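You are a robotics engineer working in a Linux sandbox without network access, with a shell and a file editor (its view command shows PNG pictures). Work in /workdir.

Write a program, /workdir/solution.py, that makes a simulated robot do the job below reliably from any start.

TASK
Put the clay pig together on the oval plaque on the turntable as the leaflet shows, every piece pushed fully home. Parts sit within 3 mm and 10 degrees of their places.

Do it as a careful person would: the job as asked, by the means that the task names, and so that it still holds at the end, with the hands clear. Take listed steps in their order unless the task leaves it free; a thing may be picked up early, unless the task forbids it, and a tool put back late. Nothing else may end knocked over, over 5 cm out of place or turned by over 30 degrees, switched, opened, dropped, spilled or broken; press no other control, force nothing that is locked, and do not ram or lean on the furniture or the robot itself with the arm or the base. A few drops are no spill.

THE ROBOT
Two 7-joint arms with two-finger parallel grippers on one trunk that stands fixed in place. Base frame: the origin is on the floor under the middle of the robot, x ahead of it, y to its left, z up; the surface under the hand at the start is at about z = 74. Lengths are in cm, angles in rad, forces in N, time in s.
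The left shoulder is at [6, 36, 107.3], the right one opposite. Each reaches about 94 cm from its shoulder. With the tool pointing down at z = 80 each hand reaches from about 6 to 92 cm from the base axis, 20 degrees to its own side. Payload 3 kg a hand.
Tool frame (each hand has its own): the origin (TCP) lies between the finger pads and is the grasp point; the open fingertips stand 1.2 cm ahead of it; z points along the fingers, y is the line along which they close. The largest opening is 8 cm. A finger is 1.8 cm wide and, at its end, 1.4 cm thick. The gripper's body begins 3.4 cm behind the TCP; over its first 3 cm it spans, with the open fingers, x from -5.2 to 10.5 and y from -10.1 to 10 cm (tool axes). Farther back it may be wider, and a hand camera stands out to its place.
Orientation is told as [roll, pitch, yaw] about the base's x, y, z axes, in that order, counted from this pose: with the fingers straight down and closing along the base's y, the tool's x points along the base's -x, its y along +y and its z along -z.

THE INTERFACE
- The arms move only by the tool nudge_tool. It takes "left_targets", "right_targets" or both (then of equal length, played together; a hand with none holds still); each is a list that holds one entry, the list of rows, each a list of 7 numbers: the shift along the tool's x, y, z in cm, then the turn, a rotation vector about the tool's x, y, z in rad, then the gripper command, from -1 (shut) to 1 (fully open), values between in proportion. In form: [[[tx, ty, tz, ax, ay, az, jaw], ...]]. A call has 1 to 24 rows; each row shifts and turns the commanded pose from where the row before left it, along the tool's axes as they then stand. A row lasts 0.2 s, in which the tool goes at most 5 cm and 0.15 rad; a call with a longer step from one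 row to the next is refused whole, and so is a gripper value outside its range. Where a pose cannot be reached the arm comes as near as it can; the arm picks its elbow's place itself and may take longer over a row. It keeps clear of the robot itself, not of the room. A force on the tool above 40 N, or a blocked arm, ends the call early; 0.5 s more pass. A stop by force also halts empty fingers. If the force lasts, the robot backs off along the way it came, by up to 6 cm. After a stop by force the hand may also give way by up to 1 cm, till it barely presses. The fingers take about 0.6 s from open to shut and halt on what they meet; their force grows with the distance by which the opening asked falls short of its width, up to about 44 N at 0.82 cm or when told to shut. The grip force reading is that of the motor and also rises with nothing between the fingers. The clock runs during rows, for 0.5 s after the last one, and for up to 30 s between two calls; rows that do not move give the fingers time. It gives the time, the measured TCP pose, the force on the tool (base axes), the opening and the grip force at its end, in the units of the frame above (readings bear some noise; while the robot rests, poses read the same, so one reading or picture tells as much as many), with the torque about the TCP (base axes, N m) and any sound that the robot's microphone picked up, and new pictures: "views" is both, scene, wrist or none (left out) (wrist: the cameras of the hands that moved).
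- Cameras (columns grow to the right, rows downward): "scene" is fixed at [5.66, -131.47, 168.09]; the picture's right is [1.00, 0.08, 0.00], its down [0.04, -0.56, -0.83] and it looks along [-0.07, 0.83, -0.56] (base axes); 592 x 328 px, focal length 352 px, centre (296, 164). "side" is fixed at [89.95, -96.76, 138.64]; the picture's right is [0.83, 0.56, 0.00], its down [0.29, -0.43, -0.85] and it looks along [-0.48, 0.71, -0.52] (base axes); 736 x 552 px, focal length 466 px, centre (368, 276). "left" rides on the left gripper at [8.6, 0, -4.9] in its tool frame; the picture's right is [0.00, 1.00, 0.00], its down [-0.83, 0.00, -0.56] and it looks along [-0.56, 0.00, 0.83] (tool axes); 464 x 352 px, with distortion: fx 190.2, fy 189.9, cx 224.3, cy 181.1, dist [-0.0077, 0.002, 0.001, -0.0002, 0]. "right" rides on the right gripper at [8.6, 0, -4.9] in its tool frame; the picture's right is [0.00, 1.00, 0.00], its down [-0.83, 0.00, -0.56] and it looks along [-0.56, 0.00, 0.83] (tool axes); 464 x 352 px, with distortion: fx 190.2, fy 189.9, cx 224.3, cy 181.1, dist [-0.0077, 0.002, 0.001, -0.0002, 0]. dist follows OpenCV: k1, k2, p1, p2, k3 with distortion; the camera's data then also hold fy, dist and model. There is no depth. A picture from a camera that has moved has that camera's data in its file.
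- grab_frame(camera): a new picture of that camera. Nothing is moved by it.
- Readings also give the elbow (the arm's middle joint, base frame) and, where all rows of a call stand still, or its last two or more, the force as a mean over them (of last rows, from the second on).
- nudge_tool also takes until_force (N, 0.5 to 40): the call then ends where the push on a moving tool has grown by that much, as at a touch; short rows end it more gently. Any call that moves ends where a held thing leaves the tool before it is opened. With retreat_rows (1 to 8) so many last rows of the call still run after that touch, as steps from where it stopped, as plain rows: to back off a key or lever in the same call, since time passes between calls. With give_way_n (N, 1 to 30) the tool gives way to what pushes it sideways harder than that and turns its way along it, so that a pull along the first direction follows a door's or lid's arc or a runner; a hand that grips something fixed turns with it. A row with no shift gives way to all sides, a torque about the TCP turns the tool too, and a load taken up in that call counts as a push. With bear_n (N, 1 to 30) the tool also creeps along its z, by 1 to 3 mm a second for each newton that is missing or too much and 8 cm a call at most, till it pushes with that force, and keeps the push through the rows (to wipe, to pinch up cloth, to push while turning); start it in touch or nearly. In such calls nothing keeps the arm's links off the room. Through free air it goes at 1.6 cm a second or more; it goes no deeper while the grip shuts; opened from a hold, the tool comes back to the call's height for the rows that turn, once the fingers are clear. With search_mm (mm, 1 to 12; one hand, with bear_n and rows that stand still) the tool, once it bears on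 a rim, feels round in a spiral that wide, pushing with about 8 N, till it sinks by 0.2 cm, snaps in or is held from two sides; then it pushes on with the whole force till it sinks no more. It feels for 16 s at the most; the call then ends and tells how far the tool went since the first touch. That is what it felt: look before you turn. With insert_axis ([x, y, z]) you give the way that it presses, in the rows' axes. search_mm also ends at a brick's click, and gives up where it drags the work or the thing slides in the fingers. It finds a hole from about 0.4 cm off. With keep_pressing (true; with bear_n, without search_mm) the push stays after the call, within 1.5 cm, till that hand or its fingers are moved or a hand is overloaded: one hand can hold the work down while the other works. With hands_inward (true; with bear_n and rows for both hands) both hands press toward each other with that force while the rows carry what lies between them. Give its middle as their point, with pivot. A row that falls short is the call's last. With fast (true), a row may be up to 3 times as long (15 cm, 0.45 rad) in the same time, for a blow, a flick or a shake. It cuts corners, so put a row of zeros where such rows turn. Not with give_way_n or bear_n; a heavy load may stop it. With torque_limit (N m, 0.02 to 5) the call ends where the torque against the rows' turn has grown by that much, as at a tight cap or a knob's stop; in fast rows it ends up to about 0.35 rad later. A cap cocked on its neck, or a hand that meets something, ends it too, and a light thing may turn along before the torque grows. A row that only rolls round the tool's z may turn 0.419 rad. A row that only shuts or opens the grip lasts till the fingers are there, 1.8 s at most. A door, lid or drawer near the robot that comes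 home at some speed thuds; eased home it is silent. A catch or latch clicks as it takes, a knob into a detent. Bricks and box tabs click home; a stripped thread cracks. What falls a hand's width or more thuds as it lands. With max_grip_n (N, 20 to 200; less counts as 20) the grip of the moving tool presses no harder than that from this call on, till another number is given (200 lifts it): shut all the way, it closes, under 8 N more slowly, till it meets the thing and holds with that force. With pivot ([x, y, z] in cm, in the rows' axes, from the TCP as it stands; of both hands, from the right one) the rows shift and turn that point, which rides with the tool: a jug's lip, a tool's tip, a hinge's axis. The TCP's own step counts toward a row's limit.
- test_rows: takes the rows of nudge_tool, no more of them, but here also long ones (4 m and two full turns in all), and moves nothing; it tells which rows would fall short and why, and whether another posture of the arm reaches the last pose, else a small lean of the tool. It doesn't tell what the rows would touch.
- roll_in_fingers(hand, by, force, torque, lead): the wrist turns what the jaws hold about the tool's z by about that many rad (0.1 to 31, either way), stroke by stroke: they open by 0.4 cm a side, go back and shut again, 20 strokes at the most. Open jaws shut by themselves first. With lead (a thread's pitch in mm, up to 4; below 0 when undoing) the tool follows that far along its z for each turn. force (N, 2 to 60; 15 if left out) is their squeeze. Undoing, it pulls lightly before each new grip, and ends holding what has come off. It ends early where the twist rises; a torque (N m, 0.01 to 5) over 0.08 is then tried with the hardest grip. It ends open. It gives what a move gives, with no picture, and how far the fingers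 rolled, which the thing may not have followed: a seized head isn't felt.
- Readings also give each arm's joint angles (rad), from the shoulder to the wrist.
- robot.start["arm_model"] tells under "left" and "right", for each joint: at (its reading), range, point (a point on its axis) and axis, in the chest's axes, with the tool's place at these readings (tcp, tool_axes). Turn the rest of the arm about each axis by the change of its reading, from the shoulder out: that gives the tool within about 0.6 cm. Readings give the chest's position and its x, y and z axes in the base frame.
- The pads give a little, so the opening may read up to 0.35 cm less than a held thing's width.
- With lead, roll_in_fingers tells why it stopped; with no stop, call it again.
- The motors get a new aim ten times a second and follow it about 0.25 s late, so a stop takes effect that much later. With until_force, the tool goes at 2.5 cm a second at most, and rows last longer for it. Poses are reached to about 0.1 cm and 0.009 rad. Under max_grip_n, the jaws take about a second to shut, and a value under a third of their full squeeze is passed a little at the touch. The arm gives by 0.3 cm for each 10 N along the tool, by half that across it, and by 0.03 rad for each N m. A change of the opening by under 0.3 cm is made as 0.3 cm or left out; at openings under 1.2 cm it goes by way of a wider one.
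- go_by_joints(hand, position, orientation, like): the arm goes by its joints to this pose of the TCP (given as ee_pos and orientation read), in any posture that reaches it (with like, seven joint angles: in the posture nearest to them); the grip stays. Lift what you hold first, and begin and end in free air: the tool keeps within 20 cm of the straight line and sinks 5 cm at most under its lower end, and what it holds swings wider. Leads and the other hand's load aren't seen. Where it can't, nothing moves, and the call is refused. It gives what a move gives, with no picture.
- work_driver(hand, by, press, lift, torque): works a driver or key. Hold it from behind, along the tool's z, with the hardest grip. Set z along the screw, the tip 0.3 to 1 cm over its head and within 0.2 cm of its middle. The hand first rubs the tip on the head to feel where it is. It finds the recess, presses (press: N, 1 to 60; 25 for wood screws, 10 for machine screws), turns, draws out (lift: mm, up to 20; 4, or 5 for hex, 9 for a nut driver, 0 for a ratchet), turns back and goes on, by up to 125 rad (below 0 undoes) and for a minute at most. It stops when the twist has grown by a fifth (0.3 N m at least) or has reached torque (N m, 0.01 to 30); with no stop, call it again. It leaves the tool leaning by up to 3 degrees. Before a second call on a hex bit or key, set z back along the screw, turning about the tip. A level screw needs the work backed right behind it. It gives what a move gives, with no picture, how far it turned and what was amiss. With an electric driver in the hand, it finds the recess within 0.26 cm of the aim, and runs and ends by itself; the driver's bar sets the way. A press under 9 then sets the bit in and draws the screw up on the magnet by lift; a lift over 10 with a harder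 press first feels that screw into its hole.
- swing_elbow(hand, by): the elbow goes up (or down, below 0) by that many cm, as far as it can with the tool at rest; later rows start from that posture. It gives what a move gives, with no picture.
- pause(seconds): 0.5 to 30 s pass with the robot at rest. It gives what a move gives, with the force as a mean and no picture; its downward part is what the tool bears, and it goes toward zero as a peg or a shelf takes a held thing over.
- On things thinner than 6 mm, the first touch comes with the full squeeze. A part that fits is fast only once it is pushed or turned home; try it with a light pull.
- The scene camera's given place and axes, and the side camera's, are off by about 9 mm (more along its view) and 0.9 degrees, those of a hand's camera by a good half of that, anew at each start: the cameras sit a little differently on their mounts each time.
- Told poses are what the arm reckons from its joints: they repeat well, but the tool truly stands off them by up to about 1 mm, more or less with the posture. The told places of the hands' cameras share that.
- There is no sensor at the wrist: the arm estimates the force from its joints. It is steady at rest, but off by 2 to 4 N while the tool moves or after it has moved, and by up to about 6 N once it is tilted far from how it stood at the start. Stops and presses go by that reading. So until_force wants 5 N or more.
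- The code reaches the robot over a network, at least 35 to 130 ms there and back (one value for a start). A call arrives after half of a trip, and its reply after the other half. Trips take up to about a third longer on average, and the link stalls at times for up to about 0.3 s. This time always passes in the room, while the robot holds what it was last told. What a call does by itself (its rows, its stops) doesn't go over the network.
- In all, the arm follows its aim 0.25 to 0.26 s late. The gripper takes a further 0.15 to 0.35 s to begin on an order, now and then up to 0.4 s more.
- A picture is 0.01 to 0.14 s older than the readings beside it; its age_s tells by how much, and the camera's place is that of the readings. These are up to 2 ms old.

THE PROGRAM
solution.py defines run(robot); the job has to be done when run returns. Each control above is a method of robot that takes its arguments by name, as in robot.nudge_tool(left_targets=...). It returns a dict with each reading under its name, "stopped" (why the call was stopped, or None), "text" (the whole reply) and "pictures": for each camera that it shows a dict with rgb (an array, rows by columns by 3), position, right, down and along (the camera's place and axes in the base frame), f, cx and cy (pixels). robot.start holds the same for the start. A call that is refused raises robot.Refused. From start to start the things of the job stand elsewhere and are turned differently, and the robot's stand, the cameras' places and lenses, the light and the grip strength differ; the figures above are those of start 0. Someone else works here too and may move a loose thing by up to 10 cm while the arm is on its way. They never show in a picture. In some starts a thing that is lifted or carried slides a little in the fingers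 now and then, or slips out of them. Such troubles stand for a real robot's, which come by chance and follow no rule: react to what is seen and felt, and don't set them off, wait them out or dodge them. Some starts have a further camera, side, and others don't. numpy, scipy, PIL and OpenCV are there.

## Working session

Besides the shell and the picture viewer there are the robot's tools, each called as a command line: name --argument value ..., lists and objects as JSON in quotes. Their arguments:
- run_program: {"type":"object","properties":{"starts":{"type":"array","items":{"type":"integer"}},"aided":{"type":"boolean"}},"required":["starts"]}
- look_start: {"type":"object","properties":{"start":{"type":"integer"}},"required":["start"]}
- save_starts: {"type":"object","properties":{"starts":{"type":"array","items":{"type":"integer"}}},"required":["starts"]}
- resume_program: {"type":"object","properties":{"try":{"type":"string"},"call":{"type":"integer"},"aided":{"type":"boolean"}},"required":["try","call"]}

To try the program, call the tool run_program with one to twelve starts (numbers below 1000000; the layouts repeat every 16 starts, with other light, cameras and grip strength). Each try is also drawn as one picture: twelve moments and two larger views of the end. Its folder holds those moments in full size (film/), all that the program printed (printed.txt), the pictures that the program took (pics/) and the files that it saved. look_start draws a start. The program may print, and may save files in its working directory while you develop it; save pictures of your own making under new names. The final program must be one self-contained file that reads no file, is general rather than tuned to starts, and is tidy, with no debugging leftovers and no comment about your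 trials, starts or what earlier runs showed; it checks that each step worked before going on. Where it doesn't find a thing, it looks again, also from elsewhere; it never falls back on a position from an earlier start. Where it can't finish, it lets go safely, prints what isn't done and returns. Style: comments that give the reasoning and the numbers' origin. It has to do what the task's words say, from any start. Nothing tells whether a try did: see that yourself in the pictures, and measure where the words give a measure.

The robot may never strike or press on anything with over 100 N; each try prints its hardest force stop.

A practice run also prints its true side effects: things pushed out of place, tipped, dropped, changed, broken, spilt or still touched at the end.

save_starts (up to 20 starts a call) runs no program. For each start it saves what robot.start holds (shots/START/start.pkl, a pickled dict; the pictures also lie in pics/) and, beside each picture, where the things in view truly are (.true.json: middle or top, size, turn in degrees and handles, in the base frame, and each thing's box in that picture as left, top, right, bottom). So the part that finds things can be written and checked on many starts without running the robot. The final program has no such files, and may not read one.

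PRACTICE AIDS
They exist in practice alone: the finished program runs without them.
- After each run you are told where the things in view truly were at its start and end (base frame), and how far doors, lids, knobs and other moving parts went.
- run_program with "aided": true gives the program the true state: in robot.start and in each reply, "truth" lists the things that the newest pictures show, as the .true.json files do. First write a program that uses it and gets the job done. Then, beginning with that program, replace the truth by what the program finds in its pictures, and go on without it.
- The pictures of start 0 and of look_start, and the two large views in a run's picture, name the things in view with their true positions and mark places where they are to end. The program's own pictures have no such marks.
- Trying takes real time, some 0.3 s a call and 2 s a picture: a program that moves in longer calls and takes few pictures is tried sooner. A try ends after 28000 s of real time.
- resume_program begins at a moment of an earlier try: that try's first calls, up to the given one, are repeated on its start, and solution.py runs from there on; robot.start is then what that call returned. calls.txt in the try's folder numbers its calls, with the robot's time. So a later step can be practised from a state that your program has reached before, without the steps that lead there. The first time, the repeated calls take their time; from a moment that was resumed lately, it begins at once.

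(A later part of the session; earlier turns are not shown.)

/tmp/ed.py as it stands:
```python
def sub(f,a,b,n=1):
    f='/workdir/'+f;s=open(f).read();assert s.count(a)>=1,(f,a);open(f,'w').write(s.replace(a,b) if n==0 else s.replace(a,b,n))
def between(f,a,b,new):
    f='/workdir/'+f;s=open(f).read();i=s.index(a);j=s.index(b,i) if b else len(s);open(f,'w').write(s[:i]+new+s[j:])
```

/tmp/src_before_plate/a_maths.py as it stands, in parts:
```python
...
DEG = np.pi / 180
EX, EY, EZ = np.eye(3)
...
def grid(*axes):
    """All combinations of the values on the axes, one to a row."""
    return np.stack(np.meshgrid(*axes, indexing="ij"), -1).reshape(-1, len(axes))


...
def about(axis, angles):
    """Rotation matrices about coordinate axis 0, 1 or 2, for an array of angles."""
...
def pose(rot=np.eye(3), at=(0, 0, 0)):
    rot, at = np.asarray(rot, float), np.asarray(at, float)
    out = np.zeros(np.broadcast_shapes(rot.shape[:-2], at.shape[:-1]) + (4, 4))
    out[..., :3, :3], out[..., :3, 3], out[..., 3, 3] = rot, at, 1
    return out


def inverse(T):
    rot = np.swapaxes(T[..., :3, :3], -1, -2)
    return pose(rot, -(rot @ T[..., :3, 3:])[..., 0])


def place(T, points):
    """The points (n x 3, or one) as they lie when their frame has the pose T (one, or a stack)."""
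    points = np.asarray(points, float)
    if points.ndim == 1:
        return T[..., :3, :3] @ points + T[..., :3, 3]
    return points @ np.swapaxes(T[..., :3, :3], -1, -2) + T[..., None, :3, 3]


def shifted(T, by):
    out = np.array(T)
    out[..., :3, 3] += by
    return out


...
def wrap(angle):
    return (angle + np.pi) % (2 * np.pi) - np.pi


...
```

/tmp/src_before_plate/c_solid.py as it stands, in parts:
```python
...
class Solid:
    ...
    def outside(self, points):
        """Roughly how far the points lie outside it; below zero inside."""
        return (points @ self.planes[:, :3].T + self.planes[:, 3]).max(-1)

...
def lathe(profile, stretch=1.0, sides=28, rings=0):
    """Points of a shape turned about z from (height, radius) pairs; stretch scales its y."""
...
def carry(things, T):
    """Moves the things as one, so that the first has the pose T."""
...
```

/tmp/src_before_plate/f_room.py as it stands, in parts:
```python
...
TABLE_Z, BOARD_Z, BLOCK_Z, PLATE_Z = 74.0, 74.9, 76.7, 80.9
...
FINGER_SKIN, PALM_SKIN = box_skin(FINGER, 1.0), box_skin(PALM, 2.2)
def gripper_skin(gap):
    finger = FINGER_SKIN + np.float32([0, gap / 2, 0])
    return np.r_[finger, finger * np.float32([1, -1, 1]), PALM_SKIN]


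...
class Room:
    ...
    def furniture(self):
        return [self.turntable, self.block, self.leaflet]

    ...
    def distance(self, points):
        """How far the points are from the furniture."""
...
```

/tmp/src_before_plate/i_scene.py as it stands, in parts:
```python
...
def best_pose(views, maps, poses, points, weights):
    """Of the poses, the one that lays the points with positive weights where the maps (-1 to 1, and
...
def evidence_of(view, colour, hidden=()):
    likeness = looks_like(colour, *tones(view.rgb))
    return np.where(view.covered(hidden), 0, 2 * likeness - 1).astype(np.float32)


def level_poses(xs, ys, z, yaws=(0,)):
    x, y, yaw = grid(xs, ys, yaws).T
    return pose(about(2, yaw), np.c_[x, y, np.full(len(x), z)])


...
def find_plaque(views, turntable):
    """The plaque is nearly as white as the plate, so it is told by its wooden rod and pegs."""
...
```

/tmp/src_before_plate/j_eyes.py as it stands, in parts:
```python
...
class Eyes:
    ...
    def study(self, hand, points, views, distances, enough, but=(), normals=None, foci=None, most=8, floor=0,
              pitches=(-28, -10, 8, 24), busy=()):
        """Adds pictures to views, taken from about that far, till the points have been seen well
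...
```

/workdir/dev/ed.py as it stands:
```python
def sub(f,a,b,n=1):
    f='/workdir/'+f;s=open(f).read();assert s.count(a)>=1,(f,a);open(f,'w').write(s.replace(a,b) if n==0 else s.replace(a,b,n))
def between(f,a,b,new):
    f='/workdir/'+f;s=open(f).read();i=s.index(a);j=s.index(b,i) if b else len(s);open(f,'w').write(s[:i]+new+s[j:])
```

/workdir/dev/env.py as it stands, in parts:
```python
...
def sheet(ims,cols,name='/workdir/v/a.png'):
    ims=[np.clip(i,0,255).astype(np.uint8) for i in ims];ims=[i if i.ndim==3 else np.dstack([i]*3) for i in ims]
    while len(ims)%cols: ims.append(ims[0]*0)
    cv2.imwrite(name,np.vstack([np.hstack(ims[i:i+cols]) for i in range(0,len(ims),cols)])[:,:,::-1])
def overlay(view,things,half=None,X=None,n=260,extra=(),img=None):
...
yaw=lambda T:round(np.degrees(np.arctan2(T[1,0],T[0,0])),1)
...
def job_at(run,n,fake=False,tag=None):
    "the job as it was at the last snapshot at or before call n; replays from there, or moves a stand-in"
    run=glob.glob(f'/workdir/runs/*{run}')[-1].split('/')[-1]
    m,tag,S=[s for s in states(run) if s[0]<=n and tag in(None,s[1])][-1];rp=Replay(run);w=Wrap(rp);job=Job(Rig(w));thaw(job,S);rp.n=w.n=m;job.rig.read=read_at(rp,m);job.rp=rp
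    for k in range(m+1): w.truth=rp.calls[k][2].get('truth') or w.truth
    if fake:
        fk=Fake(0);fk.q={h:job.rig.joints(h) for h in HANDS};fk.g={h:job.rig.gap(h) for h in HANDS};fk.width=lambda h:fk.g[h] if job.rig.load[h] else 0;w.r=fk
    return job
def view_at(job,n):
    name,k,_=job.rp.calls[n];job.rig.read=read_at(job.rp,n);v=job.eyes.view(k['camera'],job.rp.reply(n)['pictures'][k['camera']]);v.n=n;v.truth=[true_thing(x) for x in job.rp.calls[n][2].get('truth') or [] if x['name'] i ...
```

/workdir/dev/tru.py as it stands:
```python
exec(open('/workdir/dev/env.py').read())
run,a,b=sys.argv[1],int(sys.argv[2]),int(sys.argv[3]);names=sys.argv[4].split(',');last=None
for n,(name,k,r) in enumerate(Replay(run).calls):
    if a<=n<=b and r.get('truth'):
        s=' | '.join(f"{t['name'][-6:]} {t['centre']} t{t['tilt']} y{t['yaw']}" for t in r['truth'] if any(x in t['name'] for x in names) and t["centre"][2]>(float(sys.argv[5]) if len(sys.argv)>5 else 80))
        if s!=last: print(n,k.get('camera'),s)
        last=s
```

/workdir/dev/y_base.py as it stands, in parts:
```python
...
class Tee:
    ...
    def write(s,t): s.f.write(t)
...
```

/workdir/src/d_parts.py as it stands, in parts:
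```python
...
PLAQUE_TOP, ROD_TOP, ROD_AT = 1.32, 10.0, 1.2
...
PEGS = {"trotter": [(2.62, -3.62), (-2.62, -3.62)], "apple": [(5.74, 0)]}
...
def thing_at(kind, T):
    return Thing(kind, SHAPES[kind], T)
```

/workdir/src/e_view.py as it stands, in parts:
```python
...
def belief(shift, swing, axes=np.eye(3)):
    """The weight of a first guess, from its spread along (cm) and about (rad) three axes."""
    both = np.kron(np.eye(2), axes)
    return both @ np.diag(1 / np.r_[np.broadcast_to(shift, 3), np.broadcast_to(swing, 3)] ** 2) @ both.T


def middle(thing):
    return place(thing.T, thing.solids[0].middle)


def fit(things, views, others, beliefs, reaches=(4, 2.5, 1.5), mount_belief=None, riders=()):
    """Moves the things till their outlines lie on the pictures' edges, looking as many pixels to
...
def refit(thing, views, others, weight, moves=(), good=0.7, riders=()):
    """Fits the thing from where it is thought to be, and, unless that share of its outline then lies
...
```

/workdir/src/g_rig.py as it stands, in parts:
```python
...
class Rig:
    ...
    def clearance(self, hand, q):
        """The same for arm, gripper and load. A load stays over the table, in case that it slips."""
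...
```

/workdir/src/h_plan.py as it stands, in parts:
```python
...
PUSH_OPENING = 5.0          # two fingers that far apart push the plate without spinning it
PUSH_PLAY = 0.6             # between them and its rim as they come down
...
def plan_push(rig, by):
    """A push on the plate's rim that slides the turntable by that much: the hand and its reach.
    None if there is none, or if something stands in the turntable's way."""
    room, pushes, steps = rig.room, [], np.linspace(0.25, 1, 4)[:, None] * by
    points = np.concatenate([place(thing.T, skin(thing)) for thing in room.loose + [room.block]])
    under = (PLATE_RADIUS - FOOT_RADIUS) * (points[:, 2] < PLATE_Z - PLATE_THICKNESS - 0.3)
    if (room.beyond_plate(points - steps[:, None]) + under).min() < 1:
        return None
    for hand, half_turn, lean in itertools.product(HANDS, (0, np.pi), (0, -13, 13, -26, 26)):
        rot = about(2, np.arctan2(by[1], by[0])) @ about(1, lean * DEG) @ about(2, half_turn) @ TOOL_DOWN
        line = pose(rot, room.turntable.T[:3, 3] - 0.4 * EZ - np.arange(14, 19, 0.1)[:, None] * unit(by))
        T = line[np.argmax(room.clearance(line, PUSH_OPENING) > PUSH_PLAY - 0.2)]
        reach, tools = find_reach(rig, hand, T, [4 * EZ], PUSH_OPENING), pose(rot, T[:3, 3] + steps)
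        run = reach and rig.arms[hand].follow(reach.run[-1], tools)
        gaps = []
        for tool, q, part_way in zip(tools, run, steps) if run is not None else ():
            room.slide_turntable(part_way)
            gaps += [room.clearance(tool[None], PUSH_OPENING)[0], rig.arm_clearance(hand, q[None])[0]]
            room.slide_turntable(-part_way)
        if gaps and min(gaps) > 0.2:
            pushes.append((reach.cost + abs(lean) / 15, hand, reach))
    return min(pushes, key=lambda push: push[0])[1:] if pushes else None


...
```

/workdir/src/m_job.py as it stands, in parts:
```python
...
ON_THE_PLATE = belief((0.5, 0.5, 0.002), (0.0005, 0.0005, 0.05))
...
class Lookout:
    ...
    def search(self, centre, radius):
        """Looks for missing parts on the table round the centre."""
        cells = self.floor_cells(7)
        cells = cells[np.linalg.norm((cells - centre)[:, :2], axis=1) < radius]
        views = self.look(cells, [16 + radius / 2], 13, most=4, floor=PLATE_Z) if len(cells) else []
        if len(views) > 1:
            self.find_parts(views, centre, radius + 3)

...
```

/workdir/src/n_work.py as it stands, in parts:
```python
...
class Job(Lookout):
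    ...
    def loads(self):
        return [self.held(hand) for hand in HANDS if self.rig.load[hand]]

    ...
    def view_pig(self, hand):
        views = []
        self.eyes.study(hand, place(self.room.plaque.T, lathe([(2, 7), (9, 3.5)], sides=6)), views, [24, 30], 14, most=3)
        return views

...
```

```bash
cd /workdir && export OPENBLAS_NUM_THREADS=1 && sed -i "s/t{t\['tilt'\]} y{t\['yaw'\]}/t{t.get('tilt')} y{t.get('yaw')}/" dev/tru.py; python3 dev/tru.py 024_start59 346 366 plaque,turntable,body,board 70; for r in 018_start0 018_start4 018_start7 024_start48 024_start58 024_start62; do echo $r; grep -a -A22 'push_turntable' runs/$r/log.txt | grep -a 'push_turnt\|nudge.*[0-9][0-9]r\|refit plaque' | cut -c1-170; done; cat > /tmp/t5.py <<'E'
exec(open('/workdir/dev/env.py').read())
job=job_at('024_start59',366,False,'advance');room=job.room
V=[view_at(job,n) for n in (361,363,365)]
sheet([overlay(v,[room.turntable,room.plaque]+room.built) for v in V],3)
E
python3 /tmp/t5.py
```

```text
346 None g body [56.4, 0.0, 85.0] t0 y-89.0 | plaque [55.3, 0.0, 85.9] t0 y-92.0 |  plate [55.1, 0.0, 80.3] tNone yNone | ntable [55.1, 0.0, 77.1] t0 y-90.0
347 None g body [56.4, 0.0, 85.0] t0 y-89.0
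348 None g body [56.4, 0.0, 85.0] t0 y-89.0 | plaque [55.3, 0.0, 85.9] t0 y-92.0 |  plate [55.1, 0.0, 80.3] tNone yNone
352 None g body [56.4, 0.0, 85.0] t0 y-89.0
354 None g body [56.4, 0.0, 85.0] t0 y-89.0 | plaque [55.3, 0.0, 85.9] t0 y-92.0 |  plate [55.1, 0.0, 80.3] tNone yNone
357 None g body [54.9, 0.0, 85.0] t0 y-90.0 |  plate [54.6, 0.0, 80.3] tNone yNone | ntable [54.6, 0.0, 77.1] t0 y-90.0 | plaque [53.8, 0.0, 85.9] t0 y-91.0
358 None g body [54.9, 0.0, 85.0] t0 y-90.0 |  plate [54.6, 0.0, 80.3] tNone yNone | plaque [53.8, 0.0, 85.9] t0 y-92.0
359 None g body [54.9, 0.0, 85.0] t0 y-90.0 | plaque [53.8, 0.0, 85.9] t0 y-92.0 |  plate [54.6, 0.0, 80.3] tNone yNone
360 None g body [54.9, 0.0, 85.0] t0 y-90.0 | plaque [53.8, 0.0, 85.9] t0 y-92.0 |  plate [54.6, 0.0, 80.3] tNone yNone | ntable [54.6, 0.0, 77.1] t0 y-90.0
366 None g body [54.9, 0.0, 85.0] t0 y-90.0
018_start0
-- push_turntable [array([-4.,  4.,  0.])]
#164  239.1 r nudge 16r [-6.26  0.    0.  ] j5.0  -> [71.94, -6.92, 80.61] F[6.1, -5.5, 2.2] M[0.13, -0.23, 0.16] g5.01/0.4 
   refit plaque 0.57 1038 v3 10.1s
   refit plaque 0.57 1038 v3 2.8s
-- push_turntable [array([ 3.5 , -3.49,  0.  ])]
#194  298.0 l nudge 14r [-5.54  0.    0.  ] j5.0  -> [54.47, 10.63, 80.47] F[-6.4, 7.3, 2.3] M[-0.4, 0.28, 0.14] g4.98/0.8 
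   refit plaque 0.55 955 v3 10.7s
   refit plaque 0.55 955 v3 2.9s
-- push_turntable [array([-7.35,  6.93,  0.  ])]
#491  749.4 r nudge 24r [-9.51  0.    0.  ] j5.0  -> [69.49, -4.29, 80.64] F[5.1, -5.0, 0.4] M[0.28, -0.24, 0.14] g5.01/0.3 
   refit plaque 0.57 1112 v3 15.8s
   refit plaque 0.57 1112 v3 4.2s
-- push_turntable [array([ 7.05, -6.69,  0.  ])]
#522  821.9 l nudge 24r [-9.53  0.    0.  ] j5.0  -> [53.67, 10.78, 80.52] F[-5.6, 3.2, 1.3] M[-0.13, 0.05, 0.19] g5.04/0.2 
   refit plaque 0.56 1184 v3 20.9s
   refit plaque 0.56 1185 v3 5.6s
018_start4
-- push_turntable [array([ 0., -4.,  0.])]
#423  588.4 l nudge 12r [-4.6  0.   0. ] j5.0  -> [70.11, 16.11, 80.51] F[0.9, 5.3, 0.8] M[0.11, 0.06, -0.01] g4.96/0.2 
   refit plaque 0.52 1073 v3 16.6s
   refit plaque 0.52 1074 v3 4.3s
-- push_turntable [array([-0.07,  3.5 ,  0.  ])]
#447  654.6 r nudge 11r [-4.1  0.   0. ] j5.0  -> [70.52, -10.16, 80.48] F[-2.4, -6.2, 3.5] M[0.1, -0.18, 0.14] g5.03/0.4 
   refit plaque 0.43 1018 v3 16.8s
   refit plaque 0.43 1018 v3 4.4s
-- push_turntable [array([-0.12, -3.43,  0.  ])]
#506  781.2 l nudge 11r [-4.03  0.    0.  ] j5.0  -> [70.75, 16.18, 80.51] F[1.8, 9.2, 0.0] M[0.12, 0.19, -0.13] g5.0/0.3 
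   refit plaque 0.51 1070 v3 16.3s
   refit plaque 0.51 1070 v3 3.8s
-- push_turntable [array([-0.2 ,  3.43,  0.  ])]
#550  867.1 r nudge 11r [-4.03 -0.    0.  ] j5.0  -> [71.01, -10.03, 80.52] F[-1.8, -6.8, 3.0] M[0.01, -0.33, 0.17] g5.03/0.9 
   refit plaque 0.53 1145 v3 19.7s
   refit plaque 0.53 1145 v3 5.3s
-- push_turntable [array([-0.14, 14.44,  0.  ])]
#692 1151.6 r nudge 24r [-9.5  0.   0. ] j5.0  -> [70.38, -1.76, 80.53] F[-2.9, -10.7, 4.0] M[0.12, -0.29, 0.22] g5.03/0.8 
#693 1155.0 r nudge 14r [-5.54 -0.    0.  ] j5.0  -> [70.36, 4.01, 80.53] F[-1.9, -8.0, 5.6] M[0.06, -0.25, 0.19] g5.0/0.7 
   refit plaque 0.52 1253 v3 22.1s
   refit plaque 0.52 1252 v3 7.5s
-- push_turntable [array([ -0.15, -13.6 ,   0.  ])]
#747 1264.1 l nudge 24r [-9.47  0.    0.  ] j5.0  -> [70.4, 25.0, 80.52] F[0.8, 8.8, 3.3] M[0.0, 0.05, -0.09] g5.07/0.1 
#748 1267.1 l nudge 12r [-4.73  0.    0.  ] j5.0  -> [70.28, 20.32, 80.55] F[2.1, 8.5, 3.8] M[-0.14, 0.16, -0.01] g5.07/0.5 
   refit plaque 0.54 1410 v3 27.9s
   refit plaque 0.54 1410 v3 7.1s
018_start7
-- push_turntable [array([0., 4., 0.])]
#667  998.6 r nudge 12r [-4.6  0.   0. ] j5.0  -> [60.2, -6.25, 80.49] F[-0.5, -7.8, 3.4] M[-0.03, 0.17, 0.2] g5.04/0.6 
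   refit plaque 0.59 1320 v3 36.0s
   refit plaque 0.59 1320 v3 10.7s
-- push_turntable [array([-0.16, -3.32,  0.  ])]
#735 1114.2 l nudge 10r [-3.93  0.    0.  ] j5.0  -> [60.91, 20.21, 80.52] F[0.9, 7.2, 2.4] M[-0.13, 0.26, 0.24] g4.99/0.1 
   refit plaque 0.56 1369 v3 32.6s
   refit plaque 0.56 1369 v3 7.7s
024_start48
-- push_turntable [array([-4.,  0.,  0.])]
#177  308.6 r nudge 12r [-4.48  0.   -1.03] j5.0  -> [76.3, -0.23, 80.8] F[5.1, -0.5, 4.2] M[0.1, -0.24, 0.13] g5.02/0.4 
   refit plaque 0.50 985 v3 11.7s
   refit plaque 0.50 985 v3 3.3s
-- push_turntable [array([3.55, 0.22, 0.  ])]
#207  373.5 r nudge 11r [-4.15  0.    0.  ] j5.0  -> [50.06, -0.96, 80.49] F[-10.0, 2.0, 2.8] M[-0.31, -0.18, 0.14] g5.02/0.7 
   refit plaque 0.53 967 v3 11.6s
   refit plaque 0.53 967 v3 3.1s
-- push_turntable [array([-7.05,  7.  ,  0.  ])]
#401  698.3 r nudge 24r [-9.36  0.    0.  ] j5.0  -> [69.21, -4.63, 80.62] F[7.3, -1.9, 0.3] M[-0.06, 0.1, 0.03] g5.02/0.6 
   refit plaque 0.57 1152 v3 23.8s
   refit plaque 0.57 1153 v3 6.8s
-- push_turntable [array([ 7.11, -6.54,  0.  ])]
#430  777.1 l nudge 24r [-9.47  0.    0.  ] j5.0  -> [53.38, 10.73, 80.47] F[-6.9, 7.0, 2.7] M[-0.19, 0.0, -0.12] g5.0/0.6 
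   refit plaque 0.55 1187 v3 24.8s
   refit plaque 0.55 1186 v3 7.3s
024_start58
-- push_turntable [array([0., 4., 0.])]
#523  764.0 r nudge 12r [-4.6  0.   0. ] j5.0  -> [60.18, -16.2, 80.53] F[-0.4, -7.7, 3.5] M[-0.39, 0.15, -0.02] g5.0/0.4 
   refit plaque 0.55 1354 v3 42.7s
   refit plaque 0.55 1356 v3 11.8s
-- push_turntable [array([-0.17, -3.43,  0.  ])]
#549  837.2 l nudge 11r [-4.03  0.    0.  ] j5.0  -> [60.94, 10.07, 80.5] F[0.5, 9.3, 1.6] M[-0.04, 0.02, -0.05] g5.08/0.8 
   refit plaque 0.65 1284 v3 1.1s
   refit plaque 0.65 1284 v3 0.9s
024_start62
-- push_turntable [array([-4.,  7.,  0.])]
#541  806.2 r nudge 22r [-8.66  0.    0.  ] j5.0  -> [68.65, -6.26, 80.52] F[4.9, -5.5, 1.0] M[0.29, 0.2, -0.01] g4.97/0.2 
   refit plaque 0.52 1283 v3 44.1s
   refit plaque 0.53 1283 v3 11.1s
-- push_turntable [array([ 3.67, -6.42,  0.  ])]
#569  884.9 l nudge 20r [-8.  0.  0.] j5.0  -> [57.63, 13.2, 80.51] F[-4.4, 6.9, 3.1] M[0.11, 0.02, -0.03] g5.02/0.1 
   refit plaque 0.61 1306 v3 1.4s
   refit plaque 0.61 1306 v3 1.2s
```

View /workdir/v/a.png

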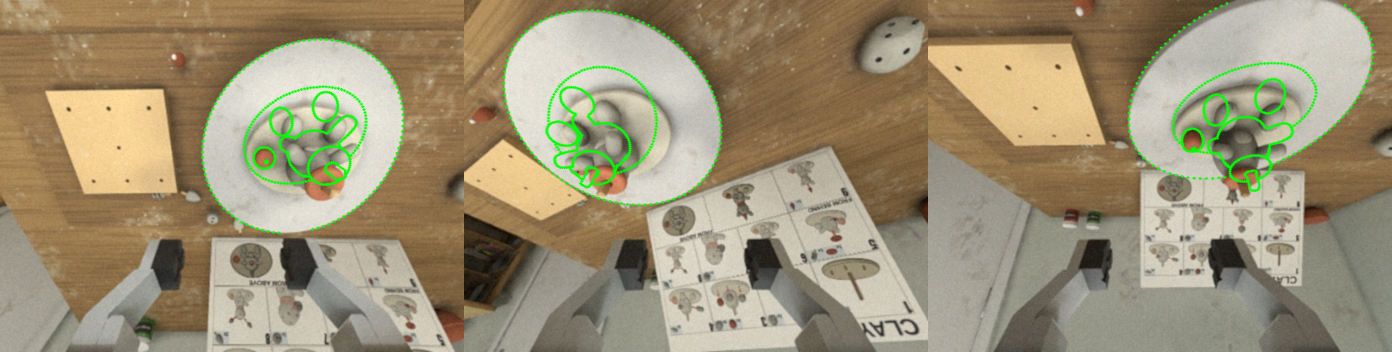

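```bash
cd /workdir && cat src/i_scene.py src/c_solid.py | head -190
```

```text
# ----------------------------------------------------------------------------------------------
# Finding the furniture
# ----------------------------------------------------------------------------------------------
WOOD_RATIOS = np.array([0.23, 0.0, -0.37])      # log of R, G and B over G on the table top


def table_tones(view):
    """The colours of the wood that lies in front of the robot."""
    pixels = view.project(grid(np.arange(45, 75.0), np.arange(-50, 50.0), [TABLE_Z]))
    rgb = view.sample(pixels[view.holds(pixels)])
    return rgb[(tones(rgb)[1] > 0.33) & (rgb[:, 0] < 245)]


def white_balance(view):
    """Gains that take the camera's colour cast away, by giving the table its known colour."""
    shades = np.log(table_tones(view) + 6)
    return np.exp(WOOD_RATIOS - np.median(shades - shades[:, 1:2], 0))


def best_pose(views, maps, poses, points, weights):
    """Of the poses, the one that lays the points with positive weights where the maps (-1 to 1, and
    0 where nothing can be told) are high and the others where they are low, and its score."""
    score = np.zeros(len(poses))
    for view, evidence in zip(views, maps):
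        for i in range(0, len(poses), 2000):
            pixels = view.project(points, poses[i:i + 2000].astype(np.float32))
            score[i:i + 2000] += (view.sample(pixels, evidence) * view.holds(pixels)) @ weights
    return poses[score.argmax()], score.max() / np.abs(weights).sum()


def evidence_of(view, colour, hidden=()):
    likeness = looks_like(colour, *tones(view.rgb))
    return np.where(view.covered(hidden), 0, 2 * likeness - 1).astype(np.float32)


def level_poses(xs, ys, z, yaws=(0,)):
    x, y, yaw = grid(xs, ys, yaws).T
    return pose(about(2, yaw), np.c_[x, y, np.full(len(x), z)])


def find_turntable(views):
    """A white disc with wood all round it."""
    rings = lathe([(0, 7), (0, PLATE_RADIUS - 1), (0, PLATE_RADIUS + 1), (0, PLATE_RADIUS + 2.5)], sides=20)
    return best_pose(views, [evidence_of(view, "white") for view in views],
                     level_poses(np.arange(35, 90, 0.7), np.arange(-35, 35, 0.7), PLATE_Z),
                     rings, np.repeat([1, 1, -1, -1], 20))


def find_leaflet(views, turntable):
    """A sheet that leans back behind the turntable, told by its lower edge and corners."""
    half, slope = LEAFLET_SIZE[0] / 2, about(1, np.pi / 2 - LEAFLET_SLOPE)
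    points = [np.r_[grid([0], np.linspace(-half + 2, half - 2, 14), [d]),
                    grid([0], [d - half, half - d], np.arange(2, 14, 2))] for d in (0.8, -0.8)]
    x, y = turntable.T[:2, 3]
    poses = level_poses(x + np.arange(15, 32, 0.6), y + np.arange(-20, 25, 0.8), TABLE_Z + 0.4,
                        np.arange(-18, 19, 3) * DEG) @ pose(slope)
    return best_pose(views, [evidence_of(view, "paper", [turntable]) for view in views], poses,
                     np.concatenate(points), np.repeat([1, -1], len(points[0])))


def find_block(views, turntable):
    """A square of wood that is lighter than the table."""
    maps = []
    for view in views:
        light, warmth, _ = tones(view.rgb)
        likeness = step((light - np.median(tones(table_tones(view))[0]) - 0.22) / 0.06) * step((warmth - 0.2) / 0.05)
        maps.append(np.where(view.covered([turntable]), 0, 2 * likeness - 1).astype(np.float32))
    ring = grid(*[np.linspace(-1, 1, 5)] * 2, [0])
    ring = ring[np.abs(ring).max(1) == 1]
    x, y = turntable.T[:2, 3]
    poses = level_poses(x + np.arange(-10, 10), y + np.r_[-40:-20, 21:41], BLOCK_Z, np.arange(-45, 45, 5) * DEG)
    return best_pose(views, maps, poses, np.r_[ring * (BLOCK_HALF - 0.9), ring * (BLOCK_HALF + 0.9)],
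                     np.repeat([1, -1], len(ring)))


def find_plaque(views, turntable):
    """The plaque is nearly as white as the plate, so it is told by its wooden rod and pegs."""
    points = np.r_[grid([0], [ROD_AT], np.linspace(PLAQUE_TOP + 0.5, ROD_TOP - 0.5, 4)),
                   [(*at, PLAQUE_TOP + z) for at in PEGS["trotter"] + PEGS["apple"] for z in (0.4, 0.9)]]
    maps = [cv2.GaussianBlur(cv2.dilate(evidence_of(view, "wood"), np.ones((3, 3))), (0, 0), 1.5) for view in views]
    x, y = turntable.T[:2, 3]
    steps = np.arange(-6, 6.1, 0.35)
    return best_pose(views, maps, level_poses(x + steps, y + steps, PLATE_Z, np.arange(0, 360, 4) * DEG),
                     points, np.ones(len(points)))
# ----------------------------------------------------------------------------------------------
# Shapes: every thing is a few convex solids, each of one colour
# ----------------------------------------------------------------------------------------------
def skin_of(triangles, spacing):
    """Points on the triangles, one to each cell of a grid that fine."""
    n = int(np.linalg.norm(triangles - np.roll(triangles, 1, 1), axis=2).max() / spacing) + 1
    shares = np.array([(i, j, n - i - j) for i in range(n + 1) for j in range(n + 1 - i)]) / n
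    points = np.r_[triangles.reshape(-1, 3), (shares @ triangles).reshape(-1, 3)]
    return points[np.unique(np.round(points / spacing), axis=0, return_index=True)[1]].astype(np.float32)


class Solid:
    def __init__(self, points, colour):
        hull = ConvexHull(points)
        self.points, self.colour = np.asarray(points, float)[hull.vertices], colour
        self.planes = np.unique(hull.equations.round(5), axis=0).astype(np.float32)
        self.middle = (self.points.min(0) + self.points.max(0)) / 2
        self.radius = np.linalg.norm(self.points - self.middle, axis=1).max()
        self.skin = skin_of(hull.points[hull.simplices], 0.3 if self.radius < 6 else 0.6)

    def outside(self, points):
        """Roughly how far the points lie outside it; below zero inside."""
        return (points @ self.planes[:, :3].T + self.planes[:, 3]).max(-1)

    def entry(self, origin, rays):
        """How far along each unit ray from origin the solid begins; infinite where it is missed."""
        out = np.full(len(rays), np.inf)
        along = rays @ (self.middle - origin)
        hits = np.flatnonzero(np.sum((self.middle - origin) ** 2) - along ** 2 < self.radius ** 2)
        depths = -np.float32(self.planes[:, :3] @ origin + self.planes[:, 3])
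        for near in np.array_split(hits, len(hits) * len(depths) // 100000 + 1) if len(hits) else ():
            slope = np.float32(rays[near]) @ self.planes[:, :3].T
            t = depths / np.where(slope == 0, 1e-12, slope)
            first, last = np.where(slope < 0, t, -np.inf).max(1), np.where(slope >= 0, t, np.inf).min(1)
            out[near] = np.where((first < last) & (last > 0), first, np.inf)
        return out


def lathe(profile, stretch=1.0, sides=28, rings=0):
    """Points of a shape turned about z from (height, radius) pairs; stretch scales its y."""
    z, r = np.array(profile, float).T
    if rings:
        steps = np.linspace(0, len(z) - 1, rings)
        z, r = interpolate.CubicSpline(np.arange(len(z)), np.c_[z, r])(steps).T
    a = 2 * np.pi * np.arange(sides) / sides
    return np.stack([np.outer(r, np.cos(a)), stretch * np.outer(r, np.sin(a)),
                     np.outer(z, np.ones(sides))], -1).reshape(-1, 3)


def ball(at, radii):
    a = np.linspace(0.15, np.pi - 0.15, 7)
    return lathe(np.c_[np.cos(a), np.sin(a)], sides=12) * radii * 1.015 + at


def box(low, high):
    return np.array(list(itertools.product(*zip(low, high))), float)


def cut(points, faces):
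    """The points, with those beyond the faces (poses, z outward) drawn in toward the middle."""
    centre = points.mean(0)
    for face in faces:
        over = (points - centre) @ face[:3, 2] / ((face[:3, 3] - centre) @ face[:3, 2])
        points = centre + (points - centre) / np.maximum(over, 1)[:, None]
    return points


def mark(face, radius, stretch=1.0, sides=14):
    """A dark spot on a face: the mouth of a hole or a painted mark."""
    return Solid(place(face, lathe([(0, radius), (0.03, radius)], stretch, sides)), "dark")


def face_at(at, azimuth, elevation):
    """A face of the pig, which looks along -y; azimuth 90 is its +x side (degrees). The face's z
    points outward and its x lies level, or across the pig where it faces sideways or up."""
    a, e = azimuth * DEG, elevation * DEG
    out = np.array([np.sin(a) * np.cos(e), -np.cos(a) * np.cos(e), np.sin(e)])
    return pose(frame_from(out, EX), at)


@dataclass(eq=False)
class Thing:
    kind: str
    solids: list
    T: np.ndarray


def carry(things, T):
    """Moves the things as one, so that the first has the pose T."""
    move = T @ inverse(things[0].T)
    for thing in things[1:]:
        thing.T = move @ thing.T
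    things[0].T = T
```

```bash
cd /workdir && export OPENBLAS_NUM_THREADS=1 && cat > /tmp/e.py <<'E'
exec(open('/workdir/dev/ed.py').read())
sub('src/h_plan.py','''        T = line[np.argmax(room.clearance(line, PUSH_OPENING) > PUSH_PLAY - 0.2)]
''','''        fingers = place(line, gripper_skin(PUSH_OPENING)[:2 * len(FINGER_SKIN)])
        T = line[np.argmax(room.distance(fingers).min(1) > PUSH_PLAY - 0.2)]
''')
s=open('src/i_scene.py').read();i=s.index('def find_plaque')
open('src/i_scene.py','w').write(s[:i]+'''def find_plaque(views, turntable, built=()):
    """The plaque is nearly as white as the plate, so it is told by its wooden rod and pegs and, once these
    are covered, by the red parts. What is built on it is posed in its frame."""
    points = np.r_[grid([0], [ROD_AT], np.linspace(PLAQUE_TOP + 0.5, ROD_TOP - 0.5, 4)),
                   [(*at, PLAQUE_TOP + z) for at in PEGS["trotter"] + PEGS["apple"] for z in (0.4, 0.9)]]
    for thing in built:
        solid = thing.solids[0]
        points = points[solid.outside(place(inverse(thing.T), points)) > 0]
        if solid.colour == "red":
            points = np.r_[points, place(thing.T, lathe([(solid.middle[2], 0.7 * solid.points[:, 0].max())], sides=5))]
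    maps = [np.maximum(evidence_of(view, "wood"), evidence_of(view, "red")) for view in views]
    maps = [cv2.GaussianBlur(cv2.dilate(evidence, np.ones((3, 3))), (0, 0), 1.5) for evidence in maps]
    x, y = turntable.T[:2, 3]
    steps = np.arange(-6, 6.1, 0.35)
    return best_pose(views, maps, level_poses(x + steps, y + steps, PLATE_Z, np.arange(0, 360, 4) * DEG),
                     points, np.ones(len(points)))


''')
E
python3 /tmp/e.py; cat > dev/t_pig.py <<'E'
exec(open('/workdir/dev/env.py').read())
import re
for run in sys.argv[1:]:
    log=open(f'/workdir/runs/{run}/log.txt').read()
    for m in re.finditer(r'-- (find_pig|look_over).*?(?:== step \S+ \S+ call (\d+)|FINAL)',log,re.S):
        if not m[2]: continue
        end=int(m[2]);a=int(re.search(r'#(\d+)',m[0])[1])
        job=job_at(run,end,False,'advance');room=job.room
        V=[view_at(job,n) for n in range(a,end+1) if job.rp.calls[n][0]=='grab_frame']
        tr=[t for v in V for t in v.truth if t.kind=='plaque'][-1]
        c=time.process_time();built=[thing_at(t.kind,inverse(room.plaque.T)@t.T) for t in room.built]
        T,sc=find_plaque(V,room.turntable,built);pig=[room.plaque]+room.built;carry(pig,T);c1=time.process_time()-c
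        e=lambda:f'{(room.plaque.T-tr.T)[:2,3].round(1)} {wrap((yaw(room.plaque.T)-yaw(tr.T))*DEG)/DEG:.0f}d'
        s=f'{run} {end} n{len(built)} v{len(V)} sc{sc:.2f} {e()} {c1:.0f}s'
        sh=refit(room.plaque,V,room.furniture(),ON_THE_PLATE,riders=room.built)[0];s+=f' -> {sh:.2f} {e()}'
        T=room.plaque.T;w=[]
        for mv in (pose(about(2,np.pi)),pose(about(2,.3)),pose(at=(1.5,0,0)),pose(at=(0,1.5,0))):
            carry(pig,T@mv);w.append(f'{refit(room.plaque,V,room.furniture(),ON_THE_PLATE,riders=room.built)[0]:.2f} {e()}')
        print(s,'|',' '.join(w),flush=True)
E
python3 dev/t_pig.py 024_start48 024_start58 024_start59 024_start62 018_start4 018_start7
```

```text
024_start48 184 n3 v3 sc2.84 [-0.1 -0.1] -2d 0s -> 0.49 [0.1 0. ] 0d | 0.09 [0.1 0. ] -179d 0.32 [ 0.1 -0.1] 6d 0.06 [ 0.1 -1.4] 0d 0.11 [1.  0.2] 3d
024_start48 214 n3 v3 sc2.92 [ 0.  -0.2] -2d 0s -> 0.53 [ 0.1 -0.1] 0d | 0.11 [ 0.1 -0.1] -176d 0.34 [ 0.1 -0.3] 8d 0.08 [ 0.1 -1.3] 2d 0.09 [ 1.2 -0.2] 0d
024_start48 409 n7 v3 sc2.98 [0.1 0.1] -1d 0s -> 0.57 [ 0.1 -0. ] 0d | 0.15 [ 0.2 -0. ] -180d 0.34 [ 0.1 -0.3] 11d 0.08 [ 0.2 -1.5] -1d 0.14 [ 1.3 -0.1] -2d
024_start48 438 n7 v3 sc2.65 [-0.2  0.4] 7d 0s -> 0.54 [-0.1  0.1] 0d | 0.13 [-0.2 -0. ] 179d 0.35 [-0.1 -0.1] 9d 0.09 [-0.1 -1.3] 2d 0.12 [1.2 0.1] 0d
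024_start58 530 n11 v3 sc2.76 [-6.1  6. ] 176d 0s -> 0.07 [-5.9  5.9] 174d | 0.06 [-6.   5.7] -7d 0.07 [-5.8  5.9] -167d 0.07 [-5.8  7.2] 176d 0.08 [-7.3  5.7] 173d
024_start58 557 n11 v3 sc0.96 [-6.1 -5.6] -41d 0s -> 0.07 [-6.1 -5.6] -42d | 0.06 [-6.3 -5.6] 138d 0.08 [-6.1 -5.8] -27d 0.06 [-7.3 -6.9] -42d 0.08 [-4.8 -6.5] -44d
024_start59 365 n7 v3 sc2.50 [-0.4 -0. ] 8d 0s -> 0.59 [-0.1  0.1] 1d | 0.16 [-0.1  0. ] -177d 0.37 [-0.  -0.1] 10d 0.10 [-0.1 -1.4] 0d 0.15 [1.2 0.1] 2d
024_start59 431 n7 v3 sc2.10 [-0.  -0.7] 8d 0s -> 0.47 [ 0.  -0.1] 5d | 0.20 [ 0. -0.] -178d 0.38 [ 0.1 -0.1] 13d 0.20 [ 0.5 -0.9] 5d 0.20 [1.2 0.8] 7d
024_start62 549 n11 v3 sc1.12 [ 5.4 -5.8] -3d 0s -> 0.05 [ 5.3 -5.8] -4d | 0.03 [ 5.3 -5.9] 179d 0.04 [ 5.3 -5.7] 15d 0.05 [ 5.3 -7.3] -3d 0.04 [ 6.9 -5.5] -4d
024_start62 580 n11 v3 sc1.72 [5.6 5.8] 136d 0s -> 0.07 [5.2 5.8] 133d | 0.07 [5.1 5.7] -49d 0.07 [4.7 5.8] 149d 0.06 [6.1 7. ] 137d 0.07 [3.8 6.5] 135d
018_start4 430 n6 v3 sc2.60 [-0.   0.1] 5d 0s -> 0.51 [0.  0.1] 1d | 0.15 [0.  0.1] -178d 0.27 [-0.1 -0.1] 7d 0.09 [-0.3 -0.9] 0d 0.10 [ 1.3 -0.3] -2d
018_start4 454 n6 v3 sc2.94 [-0.1 -0.1] 1d 0s -> 0.43 [-0.1  0.1] -0d | 0.09 [-0.1 -0. ] -178d 0.22 [-0.1 -0.1] 8d 0.10 [-0.5 -1.2] -2d 0.06 [ 1.3 -0.5] -2d
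018_start4 513 n6 v3 sc2.55 [-0.  -0.2] 0d 0s -> 0.50 [-0.   0.1] -0d | 0.15 [0.  0.1] -179d 0.27 [-0. -0.] 4d 0.10 [-0.2 -0.8] -1d 0.10 [ 1.1 -0.3] -3d
018_start4 557 n7 v3 sc2.97 [ 0.  -0.1] 1d 0s -> 0.53 [0.1 0.1] -0d | 0.09 [ 0.1 -0.1] 178d 0.32 [ 0.  -0.2] 10d 0.07 [-0.3 -1.3] 1d 0.10 [ 1.4 -0.3] -1d
018_start4 701 n9 v3 sc2.87 [-5.9  6.9] -169d 0s -> 0.07 [-6.   6.4] -168d | 0.05 [-5.8  6.1] 16d 0.06 [-6.2  6. ] -148d 0.05 [-5.9  7.7] -168d 0.06 [-7.3  6.3] -167d
018_start4 756 n10 v3 sc1.38 [ 5.5 -5.2] 63d 0s -> 0.07 [ 5.5 -5.3] 61d | 0.06 [ 5.6 -5.3] -117d 0.07 [ 5.3 -5.2] 78d 0.04 [ 6.6 -6.2] 60d 0.05 [ 6.4 -4.1] 62d
018_start7 675 n11 v3 sc2.90 [-5.9  6.2] 174d 0s -> 0.07 [-5.8  6.1] 178d | 0.06 [-6.   6.1] 4d 0.07 [-5.9  6. ] -165d 0.06 [-6.   7.6] -179d 0.07 [-7.2  5.7] 172d
018_start7 743 n12 v3 sc1.25 [6.  6.1] 132d 0s -> 0.07 [5.8 6. ] 132d | 0.07 [5.8 5.7] -46d 0.07 [5.5 6.1] 146d 0.05 [7.2 6.8] 130d 0.08 [4.6 7. ] 133d
```

```bash
cd /workdir && export OPENBLAS_NUM_THREADS=1 && cp bak/src_024b/i_scene.py src/i_scene.py && cat > /tmp/e.py <<'E'
exec(open('/workdir/dev/ed.py').read())
s=open('src/i_scene.py').read().rstrip('\n')
open('src/i_scene.py','w').write(s+'''


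def find_apple(views, turntable):
    """Where the apple stands on the plaque: the only red thing at that height."""
    x, y = turntable.T[:2, 3]
    steps = np.arange(-11, 11, 0.2)
    points = lathe([(1.3, 0.6), (1.3, 1.0)], sides=6)
    return best_pose(views, [evidence_of(view, "red") for view in views],
                     level_poses(x + steps, y + steps, PLATE_Z + PLAQUE_TOP), points, np.ones(len(points)))[0][:3, 3]


''')
between('src/n_work.py','    def view_pig(self, hand):','    def push_turntable','''    def view_pig(self, hand):
        views, points = [], place(self.room.plaque.T, lathe([(2, 7), (9, 3.5)], sides=6))
        self.eyes.study(hand, points, views, self.rig.dice.uniform(22, 26) + np.array([0, 6]), 14, most=3)
        return views

    def locate_pig(self, views):
        """Fits the turntable, and on it the pig, which may have spun and slid. Returns the share of its
        outline that then lies on edges."""
        room, others = self.room, self.room.furniture() + self.loads()
        pig, stood = [room.plaque] + room.built, room.turntable.T[:3, 3]
        fit([room.turntable], views, [room.leaflet] + pig, [belief((2, 2, 0.01), 0.001)], (12, 6, 3))
        carry(pig, shifted(room.plaque.T, room.turntable.T[:3, 3] - stood))
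        if len(pig) > 2:        # the apple's bearing from the plate's middle tells the spin, roughly
            pig.insert(0, pig.pop(2))
            at = find_apple(views, room.turntable)
            (x0, y0), (x1, y1) = np.array([pig[0].T[:2, 3], at[:2]]) - room.turntable.T[:2, 3]
            carry(pig, pose(about(2, np.arctan2(y1, x1) - np.arctan2(y0, x0)) @ pig[0].T[:3, :3], at))
        else:
            carry(pig, find_plaque(views, room.turntable)[0])
        for angles in ((8, -8, 16, -16, 24, -24), (4, -4)):
            share, _ = refit(pig[0], views, others, ON_THE_PLATE, np.outer(angles, np.r_[0, 0, 0, EZ * DEG]), 0.55, pig[1:])
        return share

    def find_pig(self, hand):
        # The right place gives a share of 0.45 or more, one that is 1 cm off 0.2 at the most.
        self.pig_moved = self.locate_pig(self.view_pig(hand)) < 0.3

''')
E
python3 /tmp/e.py; cat > dev/t_pig.py <<'E'
exec(open('/workdir/dev/env.py').read())
import re
rng=np.random.default_rng(1)
for run in sys.argv[1:]:
    log=open(f'/workdir/runs/{run}/log.txt').read()
    for m in re.finditer(r'-- (find_pig|look_over).*?(?:== step \S+ \S+ call (\d+)|FINAL)',log,re.S):
        if not m[2]: continue
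        end=int(m[2]);a=int(re.search(r'#(\d+)',m[0])[1])
        job=job_at(run,end,False,'advance');room=job.room
        V=[view_at(job,n) for n in range(a,end+1) if job.rp.calls[n][0]=='grab_frame']
        tr=[t for v in V for t in v.truth if t.kind=='plaque'][-1];pig=[room.plaque]+room.built
        e=lambda:f'{(room.plaque.T-tr.T)[:2,3].round(1)} {wrap((yaw(room.plaque.T)-yaw(tr.T))*DEG)/DEG:.0f}d'
        s=f'{run} {end} n{len(room.built)}'
        for k in range(2):
            carry(pig,tr.T@pose(about(2,rng.uniform(-2,2)),np.r_[rng.uniform(-1.5,1.5,2)*k,0]));c=time.process_time()
            sh=job.locate_pig(V);s+=f' | {sh:.2f} {e()} {time.process_time()-c:.0f}s'
        print(s,flush=True)
E
python3 dev/t_pig.py 024_start48 024_start58 024_start59 024_start62 018_start4 018_start7
```

```text
024_start48 184 n3 | 0.49 [0.1 0. ] 0d 4s | 0.49 [0.1 0. ] 0d 3s
024_start48 214 n3 | 0.53 [ 0.1 -0.1] 1d 4s | 0.53 [ 0.1 -0.1] 1d 3s
024_start48 409 n7 | 0.57 [ 0.1 -0. ] 0d 1s | 0.57 [ 0.1 -0. ] 0d 1s
024_start48 438 n7 | 0.54 [-0.1  0.1] 0d 7s | 0.54 [-0.1  0.1] 0d 6s
024_start58 530 n11 | 0.54 [ 0. -0.] -0d 12s | 0.54 [ 0. -0.] -0d 12s
024_start58 557 n11 | 0.64 [0.1 0. ] -0d 2s | 0.64 [0.1 0. ] -0d 2s
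024_start59 365 n7 | 0.59 [-0.1  0.1] 1d 1s | 0.59 [-0.1  0.1] 1d 5s
024_start59 431 n7 | 0.54 [-0.  0.] 2d 7s | 0.55 [-0.  0.] 2d 5s
024_start62 549 n11 | 0.52 [-0.1  0.1] 0d 12s | 0.52 [-0.1  0.1] 0d 12s
024_start62 580 n11 | 0.61 [ 0.  -0.1] -0d 2s | 0.61 [ 0.  -0.1] -0d 9s
018_start4 430 n6 | 0.52 [-0.   0.1] 1d 5s | 0.52 [-0.   0.1] 1d 5s
018_start4 454 n6 | 0.43 [-0.1  0.1] -0d 5s | 0.43 [-0.1  0.1] -0d 5s
018_start4 513 n6 | 0.50 [-0.   0.1] -0d 5s | 0.50 [-0.   0.1] -0d 5s
018_start4 557 n7 | 0.53 [0.1 0.1] -0d 6s | 0.53 [0.1 0.1] -0d 7s
018_start4 701 n9 | 0.53 [0. 0.] 0d 10s | 0.53 [0. 0.] 0d 10s
018_start4 756 n10 | 0.54 [-0.  0.] 0d 11s | 0.54 [-0.  0.] 0d 11s
018_start7 675 n11 | 0.59 [-0.  0.] 0d 2s | 0.59 [-0.  0.] 0d 2s
018_start7 743 n12 | 0.57 [-0.   0.1] 0d 3s | 0.57 [-0.   0.1] 0d 3s
```

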